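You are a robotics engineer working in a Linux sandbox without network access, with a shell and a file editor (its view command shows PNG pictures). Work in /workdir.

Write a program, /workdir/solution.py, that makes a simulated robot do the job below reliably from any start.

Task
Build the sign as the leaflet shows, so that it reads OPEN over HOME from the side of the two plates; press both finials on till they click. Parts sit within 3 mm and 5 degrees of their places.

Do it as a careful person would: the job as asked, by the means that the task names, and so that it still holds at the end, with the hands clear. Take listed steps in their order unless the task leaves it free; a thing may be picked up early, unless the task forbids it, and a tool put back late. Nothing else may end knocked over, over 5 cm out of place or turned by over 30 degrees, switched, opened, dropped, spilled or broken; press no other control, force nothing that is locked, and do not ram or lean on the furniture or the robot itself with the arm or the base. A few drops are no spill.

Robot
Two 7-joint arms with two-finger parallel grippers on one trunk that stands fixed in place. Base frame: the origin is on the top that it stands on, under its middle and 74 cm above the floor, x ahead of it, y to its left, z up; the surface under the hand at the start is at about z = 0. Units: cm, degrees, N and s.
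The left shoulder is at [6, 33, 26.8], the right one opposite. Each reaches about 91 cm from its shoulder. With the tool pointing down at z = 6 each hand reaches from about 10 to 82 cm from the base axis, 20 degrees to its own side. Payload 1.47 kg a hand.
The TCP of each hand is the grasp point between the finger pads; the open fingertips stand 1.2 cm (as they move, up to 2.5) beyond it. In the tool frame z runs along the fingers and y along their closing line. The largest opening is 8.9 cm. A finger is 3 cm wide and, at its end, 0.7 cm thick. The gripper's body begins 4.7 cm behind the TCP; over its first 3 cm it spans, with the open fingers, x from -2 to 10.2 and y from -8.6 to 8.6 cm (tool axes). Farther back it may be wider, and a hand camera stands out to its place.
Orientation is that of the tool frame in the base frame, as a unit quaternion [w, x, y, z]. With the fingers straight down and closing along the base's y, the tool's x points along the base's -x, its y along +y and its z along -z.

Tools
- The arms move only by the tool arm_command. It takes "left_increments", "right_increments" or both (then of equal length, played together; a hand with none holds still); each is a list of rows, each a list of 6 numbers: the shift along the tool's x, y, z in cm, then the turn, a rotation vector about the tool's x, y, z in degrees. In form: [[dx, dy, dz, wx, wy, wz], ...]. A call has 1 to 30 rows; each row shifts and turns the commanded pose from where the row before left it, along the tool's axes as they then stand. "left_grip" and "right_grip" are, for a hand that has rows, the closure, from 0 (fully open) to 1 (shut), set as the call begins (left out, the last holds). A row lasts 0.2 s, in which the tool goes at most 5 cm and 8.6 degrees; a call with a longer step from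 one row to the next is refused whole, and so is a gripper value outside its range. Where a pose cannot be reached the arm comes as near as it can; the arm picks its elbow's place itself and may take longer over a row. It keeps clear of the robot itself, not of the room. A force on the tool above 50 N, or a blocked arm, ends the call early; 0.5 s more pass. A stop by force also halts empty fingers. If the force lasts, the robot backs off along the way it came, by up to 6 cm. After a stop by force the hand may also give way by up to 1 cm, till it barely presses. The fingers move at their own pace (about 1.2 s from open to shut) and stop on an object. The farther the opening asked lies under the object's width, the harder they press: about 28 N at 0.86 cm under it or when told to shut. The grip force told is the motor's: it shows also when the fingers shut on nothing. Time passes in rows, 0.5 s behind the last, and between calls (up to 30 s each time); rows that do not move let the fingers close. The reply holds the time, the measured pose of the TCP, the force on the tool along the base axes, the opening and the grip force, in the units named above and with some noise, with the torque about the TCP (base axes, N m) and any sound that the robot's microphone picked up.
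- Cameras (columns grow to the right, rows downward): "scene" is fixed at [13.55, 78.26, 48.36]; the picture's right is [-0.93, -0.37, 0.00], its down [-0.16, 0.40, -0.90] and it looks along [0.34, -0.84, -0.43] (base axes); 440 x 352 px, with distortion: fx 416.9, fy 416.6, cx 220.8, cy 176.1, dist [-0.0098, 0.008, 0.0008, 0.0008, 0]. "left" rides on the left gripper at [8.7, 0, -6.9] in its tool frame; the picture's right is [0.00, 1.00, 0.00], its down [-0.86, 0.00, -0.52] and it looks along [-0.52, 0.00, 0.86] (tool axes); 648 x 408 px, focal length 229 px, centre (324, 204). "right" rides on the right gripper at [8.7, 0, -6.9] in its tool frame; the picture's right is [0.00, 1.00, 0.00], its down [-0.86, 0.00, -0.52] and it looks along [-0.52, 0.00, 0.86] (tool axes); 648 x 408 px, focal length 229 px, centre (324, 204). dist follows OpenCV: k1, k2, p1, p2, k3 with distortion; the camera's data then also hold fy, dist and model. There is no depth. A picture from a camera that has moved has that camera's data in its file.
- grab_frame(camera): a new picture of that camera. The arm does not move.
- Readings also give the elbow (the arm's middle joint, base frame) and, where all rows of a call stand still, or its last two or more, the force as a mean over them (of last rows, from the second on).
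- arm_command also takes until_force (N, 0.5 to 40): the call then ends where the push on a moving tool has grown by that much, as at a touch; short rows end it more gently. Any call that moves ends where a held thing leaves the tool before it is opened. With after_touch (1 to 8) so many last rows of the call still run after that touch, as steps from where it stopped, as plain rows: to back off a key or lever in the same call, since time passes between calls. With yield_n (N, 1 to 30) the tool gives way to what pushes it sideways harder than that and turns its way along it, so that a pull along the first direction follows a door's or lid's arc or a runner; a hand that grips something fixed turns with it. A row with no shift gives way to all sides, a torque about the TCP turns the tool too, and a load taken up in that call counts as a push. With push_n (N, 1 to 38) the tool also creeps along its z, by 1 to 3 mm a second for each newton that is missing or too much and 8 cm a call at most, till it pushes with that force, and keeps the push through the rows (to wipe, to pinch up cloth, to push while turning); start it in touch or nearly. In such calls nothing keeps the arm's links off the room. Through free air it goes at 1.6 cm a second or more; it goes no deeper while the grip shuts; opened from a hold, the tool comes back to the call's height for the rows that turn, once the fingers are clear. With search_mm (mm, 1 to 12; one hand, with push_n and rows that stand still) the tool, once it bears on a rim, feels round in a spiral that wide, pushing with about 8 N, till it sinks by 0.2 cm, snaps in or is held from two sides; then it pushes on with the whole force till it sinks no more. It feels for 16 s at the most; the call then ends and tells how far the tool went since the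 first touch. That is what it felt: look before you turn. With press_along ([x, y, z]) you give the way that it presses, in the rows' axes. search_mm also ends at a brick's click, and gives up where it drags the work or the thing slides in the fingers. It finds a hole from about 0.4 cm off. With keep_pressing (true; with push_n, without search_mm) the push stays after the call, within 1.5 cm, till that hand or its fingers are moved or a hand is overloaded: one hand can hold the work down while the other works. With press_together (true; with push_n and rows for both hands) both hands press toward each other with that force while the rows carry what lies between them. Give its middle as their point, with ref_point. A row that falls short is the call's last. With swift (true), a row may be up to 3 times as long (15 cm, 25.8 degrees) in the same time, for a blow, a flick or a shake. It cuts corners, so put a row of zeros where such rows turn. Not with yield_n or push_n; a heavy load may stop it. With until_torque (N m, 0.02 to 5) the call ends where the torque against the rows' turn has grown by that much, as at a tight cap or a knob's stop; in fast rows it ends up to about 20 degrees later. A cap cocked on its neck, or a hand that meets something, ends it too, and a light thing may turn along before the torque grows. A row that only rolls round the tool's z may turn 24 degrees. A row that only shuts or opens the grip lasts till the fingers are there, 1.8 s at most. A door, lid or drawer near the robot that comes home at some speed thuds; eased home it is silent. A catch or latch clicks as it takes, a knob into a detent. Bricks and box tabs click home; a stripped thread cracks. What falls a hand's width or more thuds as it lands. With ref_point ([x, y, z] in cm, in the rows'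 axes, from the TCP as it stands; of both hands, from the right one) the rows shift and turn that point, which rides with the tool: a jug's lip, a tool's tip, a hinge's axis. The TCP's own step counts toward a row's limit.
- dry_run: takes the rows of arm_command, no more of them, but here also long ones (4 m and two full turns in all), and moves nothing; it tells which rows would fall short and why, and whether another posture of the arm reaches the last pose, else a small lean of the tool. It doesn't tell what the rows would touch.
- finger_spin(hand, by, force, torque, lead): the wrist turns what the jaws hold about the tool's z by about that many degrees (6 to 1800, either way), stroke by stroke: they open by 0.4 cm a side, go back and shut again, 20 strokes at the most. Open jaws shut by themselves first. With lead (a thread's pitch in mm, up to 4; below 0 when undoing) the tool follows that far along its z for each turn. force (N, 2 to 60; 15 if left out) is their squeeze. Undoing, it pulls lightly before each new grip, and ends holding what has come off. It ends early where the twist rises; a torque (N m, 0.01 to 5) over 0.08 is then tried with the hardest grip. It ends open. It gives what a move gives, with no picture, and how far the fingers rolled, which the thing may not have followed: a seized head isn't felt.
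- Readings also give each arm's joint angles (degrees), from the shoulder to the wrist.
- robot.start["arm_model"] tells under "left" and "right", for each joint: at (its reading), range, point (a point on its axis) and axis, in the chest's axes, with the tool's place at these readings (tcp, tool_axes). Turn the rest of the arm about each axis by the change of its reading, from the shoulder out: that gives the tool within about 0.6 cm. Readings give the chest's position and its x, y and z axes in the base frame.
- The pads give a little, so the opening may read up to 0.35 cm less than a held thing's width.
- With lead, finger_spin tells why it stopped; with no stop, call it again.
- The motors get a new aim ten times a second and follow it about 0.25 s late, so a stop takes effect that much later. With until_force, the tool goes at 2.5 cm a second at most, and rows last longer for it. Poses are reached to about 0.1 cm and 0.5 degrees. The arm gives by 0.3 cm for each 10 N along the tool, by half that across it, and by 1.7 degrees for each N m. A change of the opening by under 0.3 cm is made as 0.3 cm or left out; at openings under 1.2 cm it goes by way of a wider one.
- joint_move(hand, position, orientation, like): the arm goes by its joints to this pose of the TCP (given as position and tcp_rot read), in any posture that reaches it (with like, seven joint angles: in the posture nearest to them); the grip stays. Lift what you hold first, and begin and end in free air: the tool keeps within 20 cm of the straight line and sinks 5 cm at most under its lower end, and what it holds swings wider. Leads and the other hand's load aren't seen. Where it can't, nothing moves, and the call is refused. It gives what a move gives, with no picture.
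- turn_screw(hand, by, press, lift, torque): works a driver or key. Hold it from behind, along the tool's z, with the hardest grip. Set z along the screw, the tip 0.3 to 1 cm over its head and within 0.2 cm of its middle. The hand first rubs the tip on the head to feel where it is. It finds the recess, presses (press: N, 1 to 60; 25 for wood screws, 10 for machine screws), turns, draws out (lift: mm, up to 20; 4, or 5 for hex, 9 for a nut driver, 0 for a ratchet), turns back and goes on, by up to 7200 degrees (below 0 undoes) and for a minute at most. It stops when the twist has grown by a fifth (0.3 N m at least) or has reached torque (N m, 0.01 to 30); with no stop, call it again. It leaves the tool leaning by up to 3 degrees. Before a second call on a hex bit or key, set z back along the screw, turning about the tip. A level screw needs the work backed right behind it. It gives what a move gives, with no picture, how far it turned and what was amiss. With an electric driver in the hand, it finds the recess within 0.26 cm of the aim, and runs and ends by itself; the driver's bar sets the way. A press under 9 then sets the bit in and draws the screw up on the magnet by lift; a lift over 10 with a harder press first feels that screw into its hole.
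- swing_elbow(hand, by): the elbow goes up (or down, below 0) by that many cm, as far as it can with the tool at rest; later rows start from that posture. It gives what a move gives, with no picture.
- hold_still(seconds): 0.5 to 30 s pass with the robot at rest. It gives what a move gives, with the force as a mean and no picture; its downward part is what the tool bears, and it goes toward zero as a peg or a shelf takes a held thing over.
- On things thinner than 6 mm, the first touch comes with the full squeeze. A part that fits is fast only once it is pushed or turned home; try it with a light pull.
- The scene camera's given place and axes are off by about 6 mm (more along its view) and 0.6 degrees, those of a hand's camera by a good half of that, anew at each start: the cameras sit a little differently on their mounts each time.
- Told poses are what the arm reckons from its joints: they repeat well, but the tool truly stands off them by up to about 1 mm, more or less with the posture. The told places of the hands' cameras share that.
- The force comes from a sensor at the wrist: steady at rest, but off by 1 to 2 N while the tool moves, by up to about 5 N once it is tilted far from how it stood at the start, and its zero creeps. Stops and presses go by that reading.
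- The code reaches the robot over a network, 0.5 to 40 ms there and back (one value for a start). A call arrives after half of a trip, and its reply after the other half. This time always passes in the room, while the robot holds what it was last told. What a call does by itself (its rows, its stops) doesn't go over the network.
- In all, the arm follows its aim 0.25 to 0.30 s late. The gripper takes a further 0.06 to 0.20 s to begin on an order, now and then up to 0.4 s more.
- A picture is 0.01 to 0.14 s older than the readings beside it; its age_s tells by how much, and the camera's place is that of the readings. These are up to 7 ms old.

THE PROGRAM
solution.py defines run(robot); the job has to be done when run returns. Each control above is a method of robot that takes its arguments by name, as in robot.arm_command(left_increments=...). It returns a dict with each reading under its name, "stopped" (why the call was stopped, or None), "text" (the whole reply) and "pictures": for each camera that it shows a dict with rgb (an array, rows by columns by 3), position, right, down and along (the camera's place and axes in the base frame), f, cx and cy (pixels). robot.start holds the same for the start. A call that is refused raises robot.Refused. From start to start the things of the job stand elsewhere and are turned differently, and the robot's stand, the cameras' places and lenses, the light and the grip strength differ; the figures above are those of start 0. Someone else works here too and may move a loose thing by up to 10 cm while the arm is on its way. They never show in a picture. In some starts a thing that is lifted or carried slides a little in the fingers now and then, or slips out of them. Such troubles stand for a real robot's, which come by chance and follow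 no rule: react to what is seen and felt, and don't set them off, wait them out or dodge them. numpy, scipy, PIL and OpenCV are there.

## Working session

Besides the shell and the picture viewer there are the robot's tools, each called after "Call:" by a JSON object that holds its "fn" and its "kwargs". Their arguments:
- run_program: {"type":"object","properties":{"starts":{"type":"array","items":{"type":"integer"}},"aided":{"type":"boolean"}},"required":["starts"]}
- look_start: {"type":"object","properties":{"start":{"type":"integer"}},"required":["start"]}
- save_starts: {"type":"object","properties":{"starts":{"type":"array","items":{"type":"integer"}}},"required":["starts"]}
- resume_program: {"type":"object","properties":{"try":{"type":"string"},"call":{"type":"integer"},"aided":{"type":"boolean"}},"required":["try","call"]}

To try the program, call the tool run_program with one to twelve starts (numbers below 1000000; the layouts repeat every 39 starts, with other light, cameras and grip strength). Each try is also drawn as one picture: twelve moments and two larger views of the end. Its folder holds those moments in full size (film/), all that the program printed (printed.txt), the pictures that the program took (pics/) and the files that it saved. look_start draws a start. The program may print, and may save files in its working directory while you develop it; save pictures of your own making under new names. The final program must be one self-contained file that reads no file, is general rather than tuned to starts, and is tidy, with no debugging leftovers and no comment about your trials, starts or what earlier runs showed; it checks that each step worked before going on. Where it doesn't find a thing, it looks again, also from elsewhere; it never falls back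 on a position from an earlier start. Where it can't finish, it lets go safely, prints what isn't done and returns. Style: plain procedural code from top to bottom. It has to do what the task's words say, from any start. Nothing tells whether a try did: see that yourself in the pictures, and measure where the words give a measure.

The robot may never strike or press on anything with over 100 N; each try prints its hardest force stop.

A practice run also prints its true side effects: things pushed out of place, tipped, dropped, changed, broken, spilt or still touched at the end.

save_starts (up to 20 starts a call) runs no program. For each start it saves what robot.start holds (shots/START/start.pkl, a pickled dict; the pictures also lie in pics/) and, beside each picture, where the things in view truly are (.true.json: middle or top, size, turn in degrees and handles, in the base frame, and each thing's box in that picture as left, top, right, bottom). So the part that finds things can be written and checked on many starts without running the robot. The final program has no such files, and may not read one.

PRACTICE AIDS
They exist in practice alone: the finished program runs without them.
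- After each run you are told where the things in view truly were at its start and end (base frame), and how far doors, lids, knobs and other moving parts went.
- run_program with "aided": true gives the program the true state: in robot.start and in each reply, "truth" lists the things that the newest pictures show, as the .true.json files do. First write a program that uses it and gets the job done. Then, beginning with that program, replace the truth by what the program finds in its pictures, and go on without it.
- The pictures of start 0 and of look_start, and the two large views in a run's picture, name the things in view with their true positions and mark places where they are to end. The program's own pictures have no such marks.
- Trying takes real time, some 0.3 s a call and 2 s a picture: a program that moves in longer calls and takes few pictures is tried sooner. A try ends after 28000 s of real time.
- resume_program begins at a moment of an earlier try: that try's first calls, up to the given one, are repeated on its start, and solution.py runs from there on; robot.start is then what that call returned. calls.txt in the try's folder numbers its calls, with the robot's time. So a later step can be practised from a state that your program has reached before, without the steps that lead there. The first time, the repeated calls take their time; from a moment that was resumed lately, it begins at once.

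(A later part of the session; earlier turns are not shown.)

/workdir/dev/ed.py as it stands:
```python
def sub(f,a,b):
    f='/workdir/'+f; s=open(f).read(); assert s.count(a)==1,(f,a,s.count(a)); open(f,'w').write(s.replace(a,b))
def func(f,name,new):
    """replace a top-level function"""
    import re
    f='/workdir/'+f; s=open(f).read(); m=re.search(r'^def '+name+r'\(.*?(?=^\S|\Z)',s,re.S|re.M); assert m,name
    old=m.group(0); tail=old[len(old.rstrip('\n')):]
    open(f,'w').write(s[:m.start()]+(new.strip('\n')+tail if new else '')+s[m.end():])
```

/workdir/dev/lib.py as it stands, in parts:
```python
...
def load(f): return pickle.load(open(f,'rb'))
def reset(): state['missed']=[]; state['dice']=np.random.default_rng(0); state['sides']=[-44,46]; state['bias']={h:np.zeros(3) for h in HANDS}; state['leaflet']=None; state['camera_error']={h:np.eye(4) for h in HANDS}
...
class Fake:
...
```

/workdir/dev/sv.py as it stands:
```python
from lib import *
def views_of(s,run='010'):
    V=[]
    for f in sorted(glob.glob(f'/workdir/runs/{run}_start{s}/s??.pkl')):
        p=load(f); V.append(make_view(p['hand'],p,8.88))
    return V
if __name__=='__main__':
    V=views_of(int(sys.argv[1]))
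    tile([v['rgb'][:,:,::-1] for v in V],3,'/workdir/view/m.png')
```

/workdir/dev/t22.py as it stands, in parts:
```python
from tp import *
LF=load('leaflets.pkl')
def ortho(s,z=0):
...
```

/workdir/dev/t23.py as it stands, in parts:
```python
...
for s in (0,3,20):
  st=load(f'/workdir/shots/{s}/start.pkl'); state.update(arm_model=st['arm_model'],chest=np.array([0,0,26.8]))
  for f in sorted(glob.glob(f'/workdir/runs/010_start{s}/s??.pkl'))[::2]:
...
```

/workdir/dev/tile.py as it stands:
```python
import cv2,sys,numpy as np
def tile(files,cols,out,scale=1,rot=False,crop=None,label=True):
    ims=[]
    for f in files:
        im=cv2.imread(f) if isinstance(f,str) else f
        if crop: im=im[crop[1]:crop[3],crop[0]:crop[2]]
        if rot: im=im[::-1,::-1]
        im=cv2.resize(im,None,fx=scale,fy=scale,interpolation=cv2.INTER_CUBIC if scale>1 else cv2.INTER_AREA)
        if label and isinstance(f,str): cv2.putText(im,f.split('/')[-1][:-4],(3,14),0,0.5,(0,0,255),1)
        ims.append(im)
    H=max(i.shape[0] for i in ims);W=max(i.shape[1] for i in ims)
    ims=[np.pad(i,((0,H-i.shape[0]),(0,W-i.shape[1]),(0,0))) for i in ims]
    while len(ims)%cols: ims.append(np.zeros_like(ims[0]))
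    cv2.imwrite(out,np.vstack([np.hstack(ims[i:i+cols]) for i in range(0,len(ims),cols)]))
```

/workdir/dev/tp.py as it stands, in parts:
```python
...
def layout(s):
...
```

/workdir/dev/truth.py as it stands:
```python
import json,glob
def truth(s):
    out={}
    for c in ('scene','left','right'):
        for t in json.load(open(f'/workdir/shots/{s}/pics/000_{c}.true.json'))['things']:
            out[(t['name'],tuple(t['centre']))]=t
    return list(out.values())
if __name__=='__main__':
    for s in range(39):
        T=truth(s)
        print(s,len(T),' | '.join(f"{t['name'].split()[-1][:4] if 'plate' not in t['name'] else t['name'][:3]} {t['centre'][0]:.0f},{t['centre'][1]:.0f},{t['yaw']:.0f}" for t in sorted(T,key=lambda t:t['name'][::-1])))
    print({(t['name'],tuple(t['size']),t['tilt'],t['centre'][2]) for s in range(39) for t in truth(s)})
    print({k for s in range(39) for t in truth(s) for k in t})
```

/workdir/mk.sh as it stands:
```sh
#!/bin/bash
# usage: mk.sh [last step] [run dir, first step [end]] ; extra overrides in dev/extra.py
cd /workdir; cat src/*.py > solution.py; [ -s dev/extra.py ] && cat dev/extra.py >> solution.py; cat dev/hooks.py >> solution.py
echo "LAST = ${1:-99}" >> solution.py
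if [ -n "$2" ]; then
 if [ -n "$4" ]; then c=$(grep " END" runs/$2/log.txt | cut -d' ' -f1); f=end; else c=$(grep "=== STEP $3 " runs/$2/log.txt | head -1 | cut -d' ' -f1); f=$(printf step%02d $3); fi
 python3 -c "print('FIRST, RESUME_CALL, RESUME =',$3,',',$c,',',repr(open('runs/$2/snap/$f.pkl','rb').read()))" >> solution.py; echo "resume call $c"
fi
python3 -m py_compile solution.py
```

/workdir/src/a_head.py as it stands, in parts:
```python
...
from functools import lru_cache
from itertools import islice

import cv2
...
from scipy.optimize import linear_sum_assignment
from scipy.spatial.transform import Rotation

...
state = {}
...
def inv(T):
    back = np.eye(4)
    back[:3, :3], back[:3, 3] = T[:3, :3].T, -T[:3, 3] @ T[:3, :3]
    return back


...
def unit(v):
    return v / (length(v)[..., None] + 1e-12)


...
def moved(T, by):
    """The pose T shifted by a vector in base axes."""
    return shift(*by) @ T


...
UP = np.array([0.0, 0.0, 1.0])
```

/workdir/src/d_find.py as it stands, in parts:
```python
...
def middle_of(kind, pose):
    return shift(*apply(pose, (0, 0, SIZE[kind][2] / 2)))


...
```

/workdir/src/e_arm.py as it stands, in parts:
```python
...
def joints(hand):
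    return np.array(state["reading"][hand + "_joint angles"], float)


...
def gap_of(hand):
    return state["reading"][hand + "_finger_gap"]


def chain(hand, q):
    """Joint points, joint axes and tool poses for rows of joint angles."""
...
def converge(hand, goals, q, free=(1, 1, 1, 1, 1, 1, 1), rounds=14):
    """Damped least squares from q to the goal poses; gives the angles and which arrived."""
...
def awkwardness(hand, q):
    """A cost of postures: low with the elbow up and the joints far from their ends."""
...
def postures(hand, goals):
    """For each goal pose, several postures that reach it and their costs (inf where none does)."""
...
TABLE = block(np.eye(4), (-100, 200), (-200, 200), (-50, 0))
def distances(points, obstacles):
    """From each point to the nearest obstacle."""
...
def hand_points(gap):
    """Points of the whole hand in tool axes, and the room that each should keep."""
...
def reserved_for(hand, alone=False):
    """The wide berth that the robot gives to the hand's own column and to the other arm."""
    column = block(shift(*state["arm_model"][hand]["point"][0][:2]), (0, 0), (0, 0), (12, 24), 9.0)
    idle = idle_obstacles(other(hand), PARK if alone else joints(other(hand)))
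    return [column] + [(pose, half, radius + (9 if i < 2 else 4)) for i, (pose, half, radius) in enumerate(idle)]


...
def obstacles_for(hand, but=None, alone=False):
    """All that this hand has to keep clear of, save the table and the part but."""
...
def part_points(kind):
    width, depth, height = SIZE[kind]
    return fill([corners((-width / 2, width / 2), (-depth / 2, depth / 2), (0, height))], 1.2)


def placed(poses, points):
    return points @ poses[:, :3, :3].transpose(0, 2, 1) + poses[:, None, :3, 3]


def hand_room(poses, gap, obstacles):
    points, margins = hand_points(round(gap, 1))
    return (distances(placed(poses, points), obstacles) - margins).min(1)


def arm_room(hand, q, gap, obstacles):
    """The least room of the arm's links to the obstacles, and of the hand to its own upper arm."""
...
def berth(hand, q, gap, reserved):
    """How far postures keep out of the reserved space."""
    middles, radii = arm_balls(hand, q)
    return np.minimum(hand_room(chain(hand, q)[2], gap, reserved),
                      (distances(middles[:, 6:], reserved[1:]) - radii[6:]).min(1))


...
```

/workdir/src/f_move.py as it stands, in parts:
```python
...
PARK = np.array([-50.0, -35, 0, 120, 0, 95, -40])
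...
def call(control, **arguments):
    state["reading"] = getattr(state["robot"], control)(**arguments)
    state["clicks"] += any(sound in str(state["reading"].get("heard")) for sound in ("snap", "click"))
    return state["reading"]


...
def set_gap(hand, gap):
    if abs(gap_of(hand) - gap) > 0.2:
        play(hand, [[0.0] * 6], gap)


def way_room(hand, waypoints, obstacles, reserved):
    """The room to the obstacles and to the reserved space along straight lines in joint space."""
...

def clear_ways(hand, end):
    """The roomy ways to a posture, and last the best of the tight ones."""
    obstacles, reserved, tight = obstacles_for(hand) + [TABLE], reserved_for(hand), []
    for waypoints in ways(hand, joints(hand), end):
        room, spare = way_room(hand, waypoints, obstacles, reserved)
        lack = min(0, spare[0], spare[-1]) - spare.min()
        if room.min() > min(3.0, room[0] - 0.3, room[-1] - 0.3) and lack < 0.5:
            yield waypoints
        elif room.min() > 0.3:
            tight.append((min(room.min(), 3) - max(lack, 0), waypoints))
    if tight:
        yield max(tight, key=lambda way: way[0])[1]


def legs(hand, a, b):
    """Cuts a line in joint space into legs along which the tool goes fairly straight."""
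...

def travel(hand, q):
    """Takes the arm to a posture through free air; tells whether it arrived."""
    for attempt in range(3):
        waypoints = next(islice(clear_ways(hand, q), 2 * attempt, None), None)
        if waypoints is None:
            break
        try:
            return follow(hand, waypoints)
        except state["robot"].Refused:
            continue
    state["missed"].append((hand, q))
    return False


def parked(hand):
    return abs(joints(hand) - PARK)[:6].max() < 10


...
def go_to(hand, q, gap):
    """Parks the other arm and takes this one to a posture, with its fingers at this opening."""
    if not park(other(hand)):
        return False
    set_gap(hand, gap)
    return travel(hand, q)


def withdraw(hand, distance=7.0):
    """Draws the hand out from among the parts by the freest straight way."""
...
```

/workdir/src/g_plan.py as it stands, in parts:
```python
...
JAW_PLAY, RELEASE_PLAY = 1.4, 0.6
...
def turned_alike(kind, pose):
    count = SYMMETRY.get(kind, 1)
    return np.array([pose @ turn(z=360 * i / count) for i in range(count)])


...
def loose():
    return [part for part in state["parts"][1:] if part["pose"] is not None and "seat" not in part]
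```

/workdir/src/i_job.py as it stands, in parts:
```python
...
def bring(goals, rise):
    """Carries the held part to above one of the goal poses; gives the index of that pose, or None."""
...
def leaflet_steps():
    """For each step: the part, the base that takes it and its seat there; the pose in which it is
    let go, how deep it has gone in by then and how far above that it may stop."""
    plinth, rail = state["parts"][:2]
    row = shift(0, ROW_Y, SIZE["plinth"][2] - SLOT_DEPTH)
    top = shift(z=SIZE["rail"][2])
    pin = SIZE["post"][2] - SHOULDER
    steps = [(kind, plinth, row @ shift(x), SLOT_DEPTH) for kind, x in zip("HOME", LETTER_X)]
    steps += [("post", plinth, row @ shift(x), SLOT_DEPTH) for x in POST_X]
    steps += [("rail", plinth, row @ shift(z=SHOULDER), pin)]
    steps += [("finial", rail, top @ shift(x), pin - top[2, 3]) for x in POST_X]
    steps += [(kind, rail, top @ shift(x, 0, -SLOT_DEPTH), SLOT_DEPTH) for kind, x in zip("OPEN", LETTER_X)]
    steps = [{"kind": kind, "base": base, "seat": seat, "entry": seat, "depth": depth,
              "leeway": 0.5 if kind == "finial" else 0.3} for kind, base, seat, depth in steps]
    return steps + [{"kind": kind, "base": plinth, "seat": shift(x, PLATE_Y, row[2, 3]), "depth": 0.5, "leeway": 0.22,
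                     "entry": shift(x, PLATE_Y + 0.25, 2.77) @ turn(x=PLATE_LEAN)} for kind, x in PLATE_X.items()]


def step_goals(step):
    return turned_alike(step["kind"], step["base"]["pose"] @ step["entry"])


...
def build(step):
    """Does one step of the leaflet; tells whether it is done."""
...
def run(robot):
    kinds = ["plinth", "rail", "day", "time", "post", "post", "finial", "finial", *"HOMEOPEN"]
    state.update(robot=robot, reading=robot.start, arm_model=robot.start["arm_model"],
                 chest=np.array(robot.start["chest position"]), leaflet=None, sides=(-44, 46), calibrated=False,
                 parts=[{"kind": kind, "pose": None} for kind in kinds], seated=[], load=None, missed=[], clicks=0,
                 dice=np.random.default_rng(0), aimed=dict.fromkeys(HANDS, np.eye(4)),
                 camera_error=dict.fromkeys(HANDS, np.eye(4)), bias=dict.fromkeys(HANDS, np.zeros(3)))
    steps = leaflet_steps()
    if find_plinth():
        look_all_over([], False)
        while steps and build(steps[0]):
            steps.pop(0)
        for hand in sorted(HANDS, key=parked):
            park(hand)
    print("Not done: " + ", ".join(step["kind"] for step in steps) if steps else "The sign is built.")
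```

View /workdir/view/m.png

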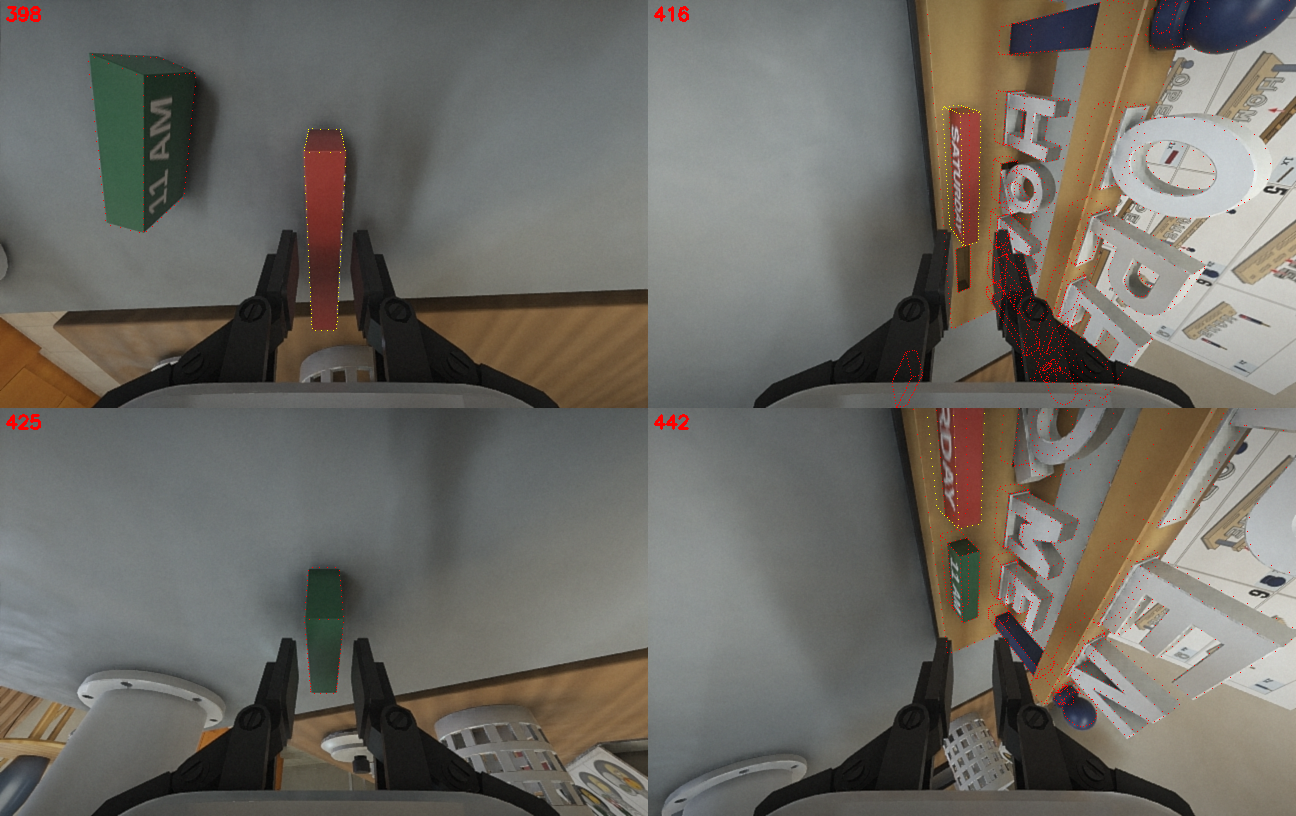

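```bash
cd /workdir/dev && export OMP_NUM_THREADS=1 OPENBLAS_NUM_THREADS=1 && sed -i 's/"depth": 0.5, "leeway": 0.22/"depth": 0.5, "leeway": 0.1/' ../src/i_job.py && cat > t20.py <<'E'
from tp import *
S=list(map(int,sys.argv[1:])) or range(39)
LF=load('leaflets.pkl')
o=[]
def take(part,plan):
    state['load']={'part':part,'kind':part['kind'],'hand':plan['hand'],'width':plan['width'],'pose':inv(plan['grip']),'origin':part['pose']}; part['pose']=None
    o.append(f"{part['kind'][:2]}{plan['hand'][0]}{plan['cost']:.0f}"); return True
def travel(*a): return True
def holding(): return True
def put_down(places):
    i=bring(places,4); state['load']['part']['pose']=places[i]; state['load']=None; o[-1]='['+o[-1]+f" {places[i][:2,3].round()}]"; return True
def insert(step):
    i=bring(step_goals(step),step['depth']+2.5); s=turned_alike(step['kind'],step['seat'])[i]; state['load']['part']['pose']=step['base']['pose']@s; state['load']=None; state['clicks']+=1; return s
def confirm(part,base,seat,hand): part.update(base=base,seat=seat); state['seated'].append(part); return True
for s in S:
    reset(); L,_=layout(s); st=load(f'/workdir/shots/{s}/start.pkl'); t=time.time(); o.clear()
    state.update(arm_model=st['arm_model'],chest=np.array([0,0,26.8]),reading=st,load=None,leaflet=LF[s],seated=[],clicks=0)
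    state['parts']=sorted([{'kind':k,'pose':T} for k,T in L if k!='leaflet'],key=lambda p:{'plinth':0,'rail':1}.get(p['kind'],2))
    ys=[middle_of(p['kind'],p['pose'])[1,3]-LF[s][1,3] for p in state['parts']]; state['sides']=[min(-44,min(ys)-7),max(46,max(ys)+5)]
    for step in leaflet_steps():
        if any(p['kind']==step['kind'] for p in loose()) and not build(step): o.append('FAIL '+step['kind']); break
    print(s,round(time.time()-t),' '.join(x for i,x in enumerate(o) if '[' in x or 'FAIL' in x or int(x[-2:].lstrip('lr'))>8),flush=True)
E
(python3 t20.py $(seq 0 2 38) > /tmp/a.txt 2>&1 &) ; timeout 570 python3 t20.py $(seq 1 2 38) > /tmp/b.txt 2>&1; sort -n /tmp/a.txt /tmp/b.txt
```

```text
                                                             ~~~~~^^^^^^
                                                             ~~~~~^^^^^^
                           ~~~~~~^^^^^^^^^^^^^^^^^^^^^^^^^^^^^^^^^^^^^^^^
                           ~~~~~~^^^^^^^^^^^^^^^^^^^^^^^^^^^^^^^^^^^^^^^^
           ~~~~^^^^^^^^^^^^
           ~~~~^^^^^^^^^^^^
           ~~~~^^^^^^^^^^^^^
           ~~~~^^^^^^^^^^^^^
           ~~~~~^^^^^^^^^
           ~~~~~^^^^^^^^^
           ~~~~~^^^^^^^^^^^^^^^^^^^^^^^^^^^^^^^^^^^^^^^^^^^^^^^^^
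           ~~~~~^^^^^^^^^^^^^^^^^^^^^^^^^^^^^^^^^^^^^^^^^^^^^^^^^
    except state["robot"].Refused:
    except state["robot"].Refused:
    if any(p['kind']==step['kind'] for p in loose()) and not build(step): o.append('FAIL '+step['kind']); break
    if any(p['kind']==step['kind'] for p in loose()) and not build(step): o.append('FAIL '+step['kind']); break
    if not go_to(hand, plan["posture"], plan["width"] + JAW_PLAY):
    if not go_to(hand, plan["posture"], plan["width"] + JAW_PLAY):
    if not park(other(hand)):
    if not park(other(hand)):
    if not take(part, plan):
    if not take(part, plan):
    part = attempt(step)
    part = attempt(step)
    return follow(hand, waypoints)
    return follow(hand, waypoints)
    return parked(hand) or travel(hand, np.r_[PARK[:6], joints(hand)[6]])
    return parked(hand) or travel(hand, np.r_[PARK[:6], joints(hand)[6]])
    state["aimed"][hand] = pose = chain(hand, leg)[2][0]
    state["aimed"][hand] = pose = chain(hand, leg)[2][0]
    ~~~~~^^^^^^^^^
    ~~~~~^^^^^^^^^
  File "/workdir/dev/t20.py", line 21, in <module>
  File "/workdir/dev/t20.py", line 21, in <module>
  File "/workdir/src/f_move.py", line 112, in follow
  File "/workdir/src/f_move.py", line 112, in follow
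  File "/workdir/src/f_move.py", line 127, in travel
  File "/workdir/src/f_move.py", line 127, in travel
  File "/workdir/src/f_move.py", line 128, in travel
  File "/workdir/src/f_move.py", line 128, in travel
  File "/workdir/src/f_move.py", line 139, in park
  File "/workdir/src/f_move.py", line 139, in park
  File "/workdir/src/f_move.py", line 144, in go_to
  File "/workdir/src/f_move.py", line 144, in go_to
  File "/workdir/src/i_job.py", line 13, in take
  File "/workdir/src/i_job.py", line 13, in take
  File "/workdir/src/i_job.py", line 254, in attempt
  File "/workdir/src/i_job.py", line 254, in attempt
  File "/workdir/src/i_job.py", line 267, in build
  File "/workdir/src/i_job.py", line 267, in build
During handling of the above exception, another exception occurred:
During handling of the above exception, another exception occurred:
KeyError: 'aimed'
KeyError: 'aimed'
KeyError: 'robot'
KeyError: 'robot'
Traceback (most recent call last):
Traceback (most recent call last):
Traceback (most recent call last):
Traceback (most recent call last):
```

```bash
cd /workdir/dev && export OMP_NUM_THREADS=1 OPENBLAS_NUM_THREADS=1 && python3 - <<'E'
s=open('t20.py').read()
s=s.replace("def travel(*a): return True\n","def set_gap(h,g): state['reading']=state['robot'].r=dict(state['robot'].r,**{h+'_finger_gap':g})\n")
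s=s.replace("def take(part,plan):\n","def take(part,plan):\n    if not go_to(plan['hand'],plan['posture'],plan['width']+JAW_PLAY): o.append('[NOWAY 0'); return False\n    set_gap(plan['hand'],plan['width'])\n")
s=s.replace("for s in S:\n","import lib; lib.__dict__.update({k:globals()[k] for k in 'take set_gap holding put_down insert confirm'.split()})\nfor s in S:\n")
s=s.replace("seated=[],clicks=0","seated=[],clicks=0,robot=Fake(s),aimed={}")
s=s.replace("i=bring(step_goals(step),step['depth']+2.5); s=","i=bring(step_goals(step),step['depth']+2.5)\n    if i is None: o.append('[NOBRING 0'); i=0\n    s=")
open('t20.py','w').write(s)
E
(python3 t20.py $(seq 0 2 38) > /tmp/a.txt 2>&1 &) ; timeout 570 python3 t20.py $(seq 1 2 38) > /tmp/b.txt 2>&1; cat /tmp/a.txt /tmp/b.txt | tail -45
```

```text
0 97 [fir3 [33. 35.]]
2 117 [fir2 [25.  7.]]
4 79 fir10
6 91 
8 56 
Traceback (most recent call last):
  File "/workdir/dev/t20.py", line 26, in <module>
    if any(p['kind']==step['kind'] for p in loose()) and not build(step): o.append('FAIL '+step['kind']); break
                                                             ~~~~~^^^^^^
  File "/workdir/src/i_job.py", line 267, in build
    part = attempt(step)
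  File "/workdir/src/i_job.py", line 242, in attempt
    shut_in = shut_in_by(kind, step["base"]["pose"] @ step["seat"])
  File "/workdir/src/g_plan.py", line 169, in shut_in_by
    return [part for part in loose() if distances(part["pose"][:3, 3], part_obstacles(kind, pose)) < 20
                                        ~~~~~~~~~^^^^^^^^^^^^^^^^^^^^^^^^^^^^^^^^^^^^^^^^^^^^^^^^^
  File "/workdir/src/e_arm.py", line 94, in distances
    flat = points.reshape(-1, 3)
ValueError: cannot reshape array of size 16 into shape (3)
1 163 [por0 [34. 30.]] [fir9 [24. 26.]] [fir6 [ 50. -42.]]
3 257 por10 [NOWAY 0 [NOWAY 0 [NOWAY 0 [NOWAY 0 [NOWAY 0 [NOWAY 0 [NOWAY 0 [NOWAY 0 [NOWAY 0 [NOWAY 0 FAIL post
5 115 [NOWAY 0 [Or10 [44. 26.]]
```

```bash
cd /workdir/dev && export OMP_NUM_THREADS=1 OPENBLAS_NUM_THREADS=1 && python3 - <<'E'
s=open('t20.py').read()
s=s.replace("import lib; lib","""_travel=travel
def travel(h,q):
    a=joints(h); r=_travel(h,q)
    if not r:
        ob=obstacles_for(h)+[TABLE]; room,sp=way_room(h,[a,q],ob,reserved_for(h)); print('  travel',h,a.round(),q.round(),chain(h,np.array([a,q]))[2][:,:3,3].round(),'room',room[[0,-1]],room.min(),'spare',sp[[0,-1]],state['load'] and state['load']['kind'],flush=True)
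        pickle.dump({k:v for k,v in state.items() if k!='robot'}|{'hq':(h,q)},open(f'/tmp/fail{s}_{len(state["missed"])}.pkl','wb'))
        if len(state['missed'])>2: raise StopIteration
    return r
import lib; lib""").replace("'take set_gap","'travel take set_gap")
s=s.replace("i=bring(places,4); state","i=bring(places,4) or 0; state")
s=s.replace("        if any(p['kind']==step['kind'] for p in loose()) and not build(step): o.append('FAIL '+step['kind']); break","""        try:
            if any(p['kind']==step['kind'] for p in loose()) and not build(step): o.append('FAIL '+step['kind']); break
        except StopIteration: break""")
open('t20.py','w').write(s)
E
(python3 t20.py 10 5 > /tmp/a.txt 2>&1 &) ; timeout 570 python3 t20.py 3 > /tmp/b.txt 2>&1; sleep 100; cat /tmp/a.txt /tmp/b.txt | tail -45
```

```text
  travel right [  -8.   43.   -0.   73.    8.   77. -152.] [ 54.  63.   0.  44.  -9.  85. 145.] [[ 66. -38.  11.]
 [ 48.  18.   7.]] room [1.198 3.806] -6.6433591193863455 spare [22.5   19.274] finial
  travel right [  -8.   43.   -0.   73.    8.   77. -152.] [  66.   38.   -0.   89.   10.   66. -149.] [[ 66. -38.  11.]
 [ 26.  20.   7.]] room [1.198 3.806] -6.621282908786887 spare [22.5    5.996] finial
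10 149 [fir8 [21.  9.]] [fir3 [14. 18.]]
  travel right [-10.  -9.  -0. 161.  69.  67.  30.] [-50. -35.   0. 120.   0.  95.  30.] [[ 34. -20.  12.]
 [ 24. -55.  40.]] room [-0.    14.125] -0.7034016481508139 spare [13.115 20.58 ] None
  travel right [ 86.  29.   0. 117. -85.  75. -35.] [-50. -35.   0. 120.   0.  95. -35.] [[ 31.  16.  13.]
 [ 24. -55.  40.]] room [-0.    11.537] -0.5462796118664671 spare [-0.15  20.535] None
  travel right [ 86.  29.   0. 117. -85.  75. -35.] [-50. -35.   0. 120.   0.  95. -35.] [[ 31.  16.  13.]
 [ 24. -55.  40.]] room [-0.    11.537] -0.5462796118664671 spare [-0.15  20.535] None
  travel right [ 86.  29.   0. 117. -85.  75. -35.] [-50. -35.   0. 120.   0.  95. -35.] [[ 31.  16.  13.]
 [ 24. -55.  40.]] room [-0.    11.537] -0.5462796118664671 spare [-0.15  20.535] None
3 129 por10 [NOWAY 0 [NOWAY 0
```

```bash
cd /workdir/dev && export OMP_NUM_THREADS=1 OPENBLAS_NUM_THREADS=1 && python3 - <<'E'
from ed import *
sub('src/a_head.py','from itertools import islice\n','')
sub('src/a_head.py','from scipy.spatial','from scipy.sparse.csgraph import shortest_path\nfrom scipy.spatial')
func('src/f_move.py','way_room','''
def room_at(hand, q, obstacles):
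    """The room, up to 3 cm, that the arm and its load have in these postures."""
    poses, gap, load = chain(hand, q)[2], gap_of(hand), state["load"]
    room = np.minimum(arm_room(hand, q, gap, obstacles), 3.0)
    close = distances(placed(poses, hand_points(round(gap, 1))[0][::12]), obstacles).min(1) < 7
    if close.any():
        room[close] = np.minimum(room[close], hand_room(poses[close], gap, obstacles))
    if load and load["hand"] == hand:
        room = np.minimum(room, distances(placed(poses @ load["pose"], part_points(load["kind"])), obstacles).min(1))
    return room


def risk(hand, a, b, obstacles):
    """A cost of the straight line in joint space between two postures: inf where something is in the way."""
    count = int(abs(b - a)[:6].max() / 1.8 + abs(b - a)[6] / 8) + 4
    q = a + np.outer(np.sin(np.linspace(0, np.pi / 2, count)) ** 2, b - a)
    room = room_at(hand, q, obstacles)
    if room.min() < min(0.3, room[0] - 0.05, room[-1] - 0.05):
        return np.inf
    spare = berth(hand, q[np.r_[0:count:3, -1]], gap_of(hand), reserved_for(hand))
    squeeze = max(0, min(room[0], room[-1]) - 0.3 - room.min()) + 0.2 * np.sum(3 - room) * abs(b - a)[:6].max() / count / 3
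    return 8 * squeeze + 3 * max(0, min(0, spare[0], spare[-1]) - spare.min() - 0.3)
''')
func('src/f_move.py','ways','''
def stepping_stones(hand, ends, obstacles):
    """Free postures above and on the robot's side of two others, and some high up between them."""
    stones = []
    for q, pose in zip(ends, chain(hand, ends)[2]):
        inward = unit((state["arm_model"][hand]["point"][0] - pose[:3, 3]) * (1, 1, 0))
        shifts = [max(height - pose[2, 3], 5) * UP + way * inward for height in (22, 29, 37) for way in (0, 10, 20)]
        shifts += [6 * UP, 3 * UP - 7 * pose[:3, 2]]
        found, arrived = converge(hand, np.array([moved(pose, by) for by in shifts]), np.tile(q, (len(shifts), 1)))
        stones += [*found[arrived], np.r_[q[0], PARK[1:6], q[6]], np.r_[q[0], -10, 0, 115, 0, 75, q[6]]]
    pairs = np.array(stones)[state["dice"].integers(len(stones), size=(2, 16))]
    stones = np.r_[stones, pairs.mean(0) + state["dice"].normal(size=(16, 7)) * (15, 15, 10, 20, 20, 25, 40)]
    return stones[np.isfinite(awkwardness(hand, stones)) & (room_at(hand, stones, obstacles) > 2)
                  & (berth(hand, stones, gap_of(hand), reserved_for(hand)) > -1)]
''')
func('src/f_move.py','clear_ways','''
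def route(hand, end, refused):
    """The best postures by which to go to another, or None. Ways are checked as they are needed."""
    obstacles, ends = obstacles_for(hand) + [TABLE], np.array([joints(hand), end])
    stones = np.r_[ends, stepping_stones(hand, ends, obstacles)]
    costs = (abs(stones[:, None] - stones) / (45, 45, 45, 45, 60, 60, 90)).max(2) + 1
    checked = np.zeros(costs.shape, bool)
    for posture in refused:
        costs[0, abs(stones - posture).max(1) < 12] = np.inf
    while True:
        total, before = shortest_path(np.where(checked | (checked.sum() < 150), costs, np.inf), indices=0,
                                      return_predecessors=True)
        if not np.isfinite(total[1]):
            return None
        path = [1]
        while path[0]:
            path.insert(0, before[path[0]])
        unchecked = [(a, b) for a, b in zip(path, path[1:]) if not checked[a, b]]
        if not unchecked:
            return stones[path[1:]]
        for a, b in unchecked:
            costs[a, b] += risk(hand, stones[a], stones[b], obstacles)
            checked[a, b] = True
''')
func('src/f_move.py','follow','''
def follow(hand, q):
    """Goes to a posture along the straight line in joint space; tells whether nothing stopped it."""
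    for leg in legs(hand, joints(hand), q):
        state["aimed"][hand] = pose = chain(hand, leg)[2][0]
        x, y, z, w = Rotation.from_matrix(pose[:3, :3]).as_quat().tolist()
        if call("joint_move", hand=hand, position=pose[:3, 3].tolist(), orientation=[w, x, y, z],
                like=leg.tolist())["stopped"]:
            return False
    return True
''')
func('src/f_move.py','travel','''
def travel(hand, q):
    """Takes the arm to a posture through free air; tells whether it arrived."""
    if not state["load"] and room_at(hand, joints(hand)[None], obstacles_for(hand) + [TABLE])[0] < 0.5:
        withdraw(hand)
    refused = []
    while len(refused) < 4 and (stones := route(hand, q, refused)) is not None:
        try:
            for stone in stones:
                if not follow(hand, stone):
                    return False
            return True
        except state["robot"].Refused:
            refused.append(stone)
    state["missed"].append((hand, q))
    return False
''')
s=open('t20.py').read()
s=s.replace("ob=obstacles_for(h)+[TABLE]; room,sp=way_room(h,[a,q],ob,reserved_for(h));","room=room_at(h,np.array([a,q]),obstacles_for(h)+[TABLE]);").replace(",room.min(),'spare',sp[[0,-1]]","")
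s=s.replace("import lib; lib","""def withdraw(h):
    q,_=converge(h,moved(chain(h,joints(h))[2][0],UP*5),joints(h)); state['reading']=state['robot'].r=dict(state['robot'].r,**{h+'_joint angles':q[0]})
_route=route
def route(h,q,ref):
    t=time.process_time(); r=_route(h,q,ref); T.append(time.process_time()-t)
    if r is not None:
        P=np.r_[[joints(h)],r]; ob=obstacles_for(h)+[TABLE]; R.append(sum(risk(h,a,b,ob) for a,b in zip(P,P[1:])))
    return r
T=[];R=[]
import lib; lib""").replace("'travel take","'route withdraw travel take")
s=s.replace("print(s,round(time.time()-t),","print(s,round(time.time()-t),f'route {sum(T):.0f}/{max(T):.0f} risk {np.sort(R)[-3:].round()} moves {state[\"robot\"].n} {state[\"robot\"].t:.0f}s',T.clear() or R.clear() or '',")
open('t20.py','w').write(s)
E
(python3 t20.py 10 5 0 12 > /tmp/a.txt 2>&1 &) ; timeout 570 python3 t20.py 3 1 14 20 > /tmp/b.txt 2>&1;  cat /tmp/a.txt /tmp/b.txt | tail -45
```

```text
10 203 route 90/5 risk [ 8.  9. 11.] moves 93 217s  [fir8 [21.  9.]] [fir3 [48. 20.]]
5 174 route 77/5 risk [ 6.  8. 11.] moves 89 207s  [Or10 [44. 26.]]
0 152 route 79/5 risk [ 9. 12. 18.] moves 80 187s  [fir3 [33. 35.]]
5 166 [NOWAY 0 [Or10 [44. 26.]]
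3 225 route 83/5 risk [ 6.  6. 12.] moves 95 210s  por10 [pol1 [43. 48.]] [fir3 [18. 12.]]
1 217 route 87/4 risk [ 5.  6. 10.] moves 98 227s  [por0 [34. 30.]] [fir9 [24. 26.]] [fir6 [ 50. -42.]]
```

```bash
cd /workdir/dev && export OMP_NUM_THREADS=1 OPENBLAS_NUM_THREADS=1 && pkill -f t20.py; timeout 500 python3 -m cProfile -o /tmp/p.prof t20.py 8; python3 -c "
import pstats; pstats.Stats('/tmp/p.prof').sort_stats('cumtime').print_stats(32)" | grep -v "^$" | cut -c1-150 | tail -30; python3 -c "
from lib import *; print(hand_points(2.0)[0].shape)"
```

```text
8 130 route 82/5 risk [ 6.  6. 15.] moves 84 190s  
       15    0.000    0.000  129.888    8.659 /workdir/src/i_job.py:263(build)
       15    0.001    0.000  129.887    8.659 /workdir/src/i_job.py:236(attempt)
       38    0.000    0.000   85.015    2.237 t20.py:20(travel)
       38    0.004    0.000   85.015    2.237 /workdir/src/f_move.py:137(travel)
       38    0.004    0.000   84.450    2.222 t20.py:30(route)
       38    0.322    0.008   81.910    2.156 /workdir/src/f_move.py:93(route)
     2231    0.251    0.000   77.800    0.035 /workdir/src/f_move.py:66(risk)
    13047   51.631    0.004   77.426    0.006 /workdir/src/e_arm.py:91(distances)
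     2292    0.206    0.000   58.117    0.025 /workdir/src/f_move.py:54(room_at)
     4625    0.347    0.000   57.717    0.012 /workdir/src/e_arm.py:211(hand_room)
       15    0.000    0.000   44.474    2.965 t20.py:14(insert)
       15    0.001    0.000   44.470    2.965 /workdir/src/i_job.py:36(bring)
      112    0.162    0.001   44.181    0.394 /workdir/src/g_plan.py:39(approaches)
       15    0.001    0.000   42.371    2.825 t20.py:5(take)
       15    0.000    0.000   42.370    2.825 /workdir/src/f_move.py:162(go_to)
    16350    0.015    0.000   35.628    0.002 {built-in method builtins.min}
       34    0.001    0.000   35.613    1.047 /workdir/src/i_job.py:244(<genexpr>)
       19    0.013    0.001   35.612    1.874 /workdir/src/g_plan.py:103(plan_carry)
       50    0.019    0.000   34.790    0.696 /workdir/src/g_plan.py:70(pick_options)
    21705   13.585    0.001   33.360    0.002 /workdir/src/e_arm.py:23(chain)
     2209    0.076    0.000   25.453    0.012 /workdir/src/e_arm.py:228(berth)
       15    0.000    0.000   18.490    1.233 /workdir/src/f_move.py:158(park)
     2484    2.487    0.001   16.778    0.007 /workdir/src/e_arm.py:216(arm_room)
      271    2.111    0.008   15.317    0.057 /workdir/src/e_arm.py:40(converge)
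   841080   11.018    0.000   11.018    0.000 {method 'reduce' of 'numpy.ufunc' objects}
     7113    0.700    0.000   10.579    0.001 /workdir/src/e_arm.py:131(arm_balls)
   155699   10.504    0.000   10.504    0.000 {built-in method numpy._core._multiarray_umath.c_einsum}
      192    0.007    0.000   10.367    0.054 /workdir/src/e_arm.py:235(doubt)
(731, 3)
```

```bash
cd /workdir/dev && export OMP_NUM_THREADS=1 OPENBLAS_NUM_THREADS=1 && python3 - <<'E'
from ed import *
sub('src/f_move.py','''    squeeze = max(0, min(room[0], room[-1]) - 0.3 - room.min()) + 0.2 * np.sum(3 - room) * abs(b - a)[:6].max() / count / 3
    return 8 * squeeze + 3 * max(0, min(0, spare[0], spare[-1]) - spare.min() - 0.3)''','''    wanted = np.minimum(np.minimum(room[0] + gone / 10, room[-1] + (gone[-1] - gone) / 10), 2.8)
    return 8 * max(0, (wanted - room).max() - 0.3) + 3 * max(0, min(0, spare[0], spare[-1]) - spare.min() - 0.5)''')
sub('src/f_move.py','''    q = a + np.outer(np.sin(np.linspace(0, np.pi / 2, count)) ** 2, b - a)
''','''    shares = np.sin(np.linspace(0, np.pi / 2, count)) ** 2
    q, gone = a + np.outer(shares, b - a), shares * abs(b - a)[:6].max()
''')
sub('src/f_move.py','''            costs[a, b] += risk(hand, stones[a], stones[b], obstacles)
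            checked[a, b] = True
''','''            extra = risk(hand, stones[a], stones[b], obstacles)
            costs[a, b], checked[a, b] = costs[a, b] + extra, True
            if extra > 1:
                break
''')
sub('src/f_move.py','''/ (45, 45, 45, 45, 60, 60, 90)).max(2) + 1
''','''/ (45, 45, 45, 45, 60, 60, 90)).max(2) + 0.3
    heights = np.minimum(chain(hand, stones)[2][:, 2, 3], 30)
    costs *= 1 + (30 - np.minimum(heights[:, None], heights)) / 15
''')
E
(python3 t20.py 12 14 > /tmp/a.txt 2>&1 &) ; timeout 570 python3 t20.py 8 20 > /tmp/b.txt 2>&1; sleep 60; cat /tmp/a.txt /tmp/b.txt | tail -45
```

```text
12 151 route 11/2 risk [0. 0. 0.] moves 94 209s  [til0 [44. 26.]] [fir2 [ 48. -32.]]
8 52 route 11/2 risk [0. 0. 3.] moves 88 197s  
20 98 route 16/2 risk [0. 2. 3.] moves 93 207s  [fir1 [ 42. -62.]]
```

```bash
cd /workdir && cat /tmp/a.txt; ./mk.sh
```

```text
12 151 route 11/2 risk [0. 0. 0.] moves 94 209s  [til0 [44. 26.]] [fir2 [ 48. -32.]]
```

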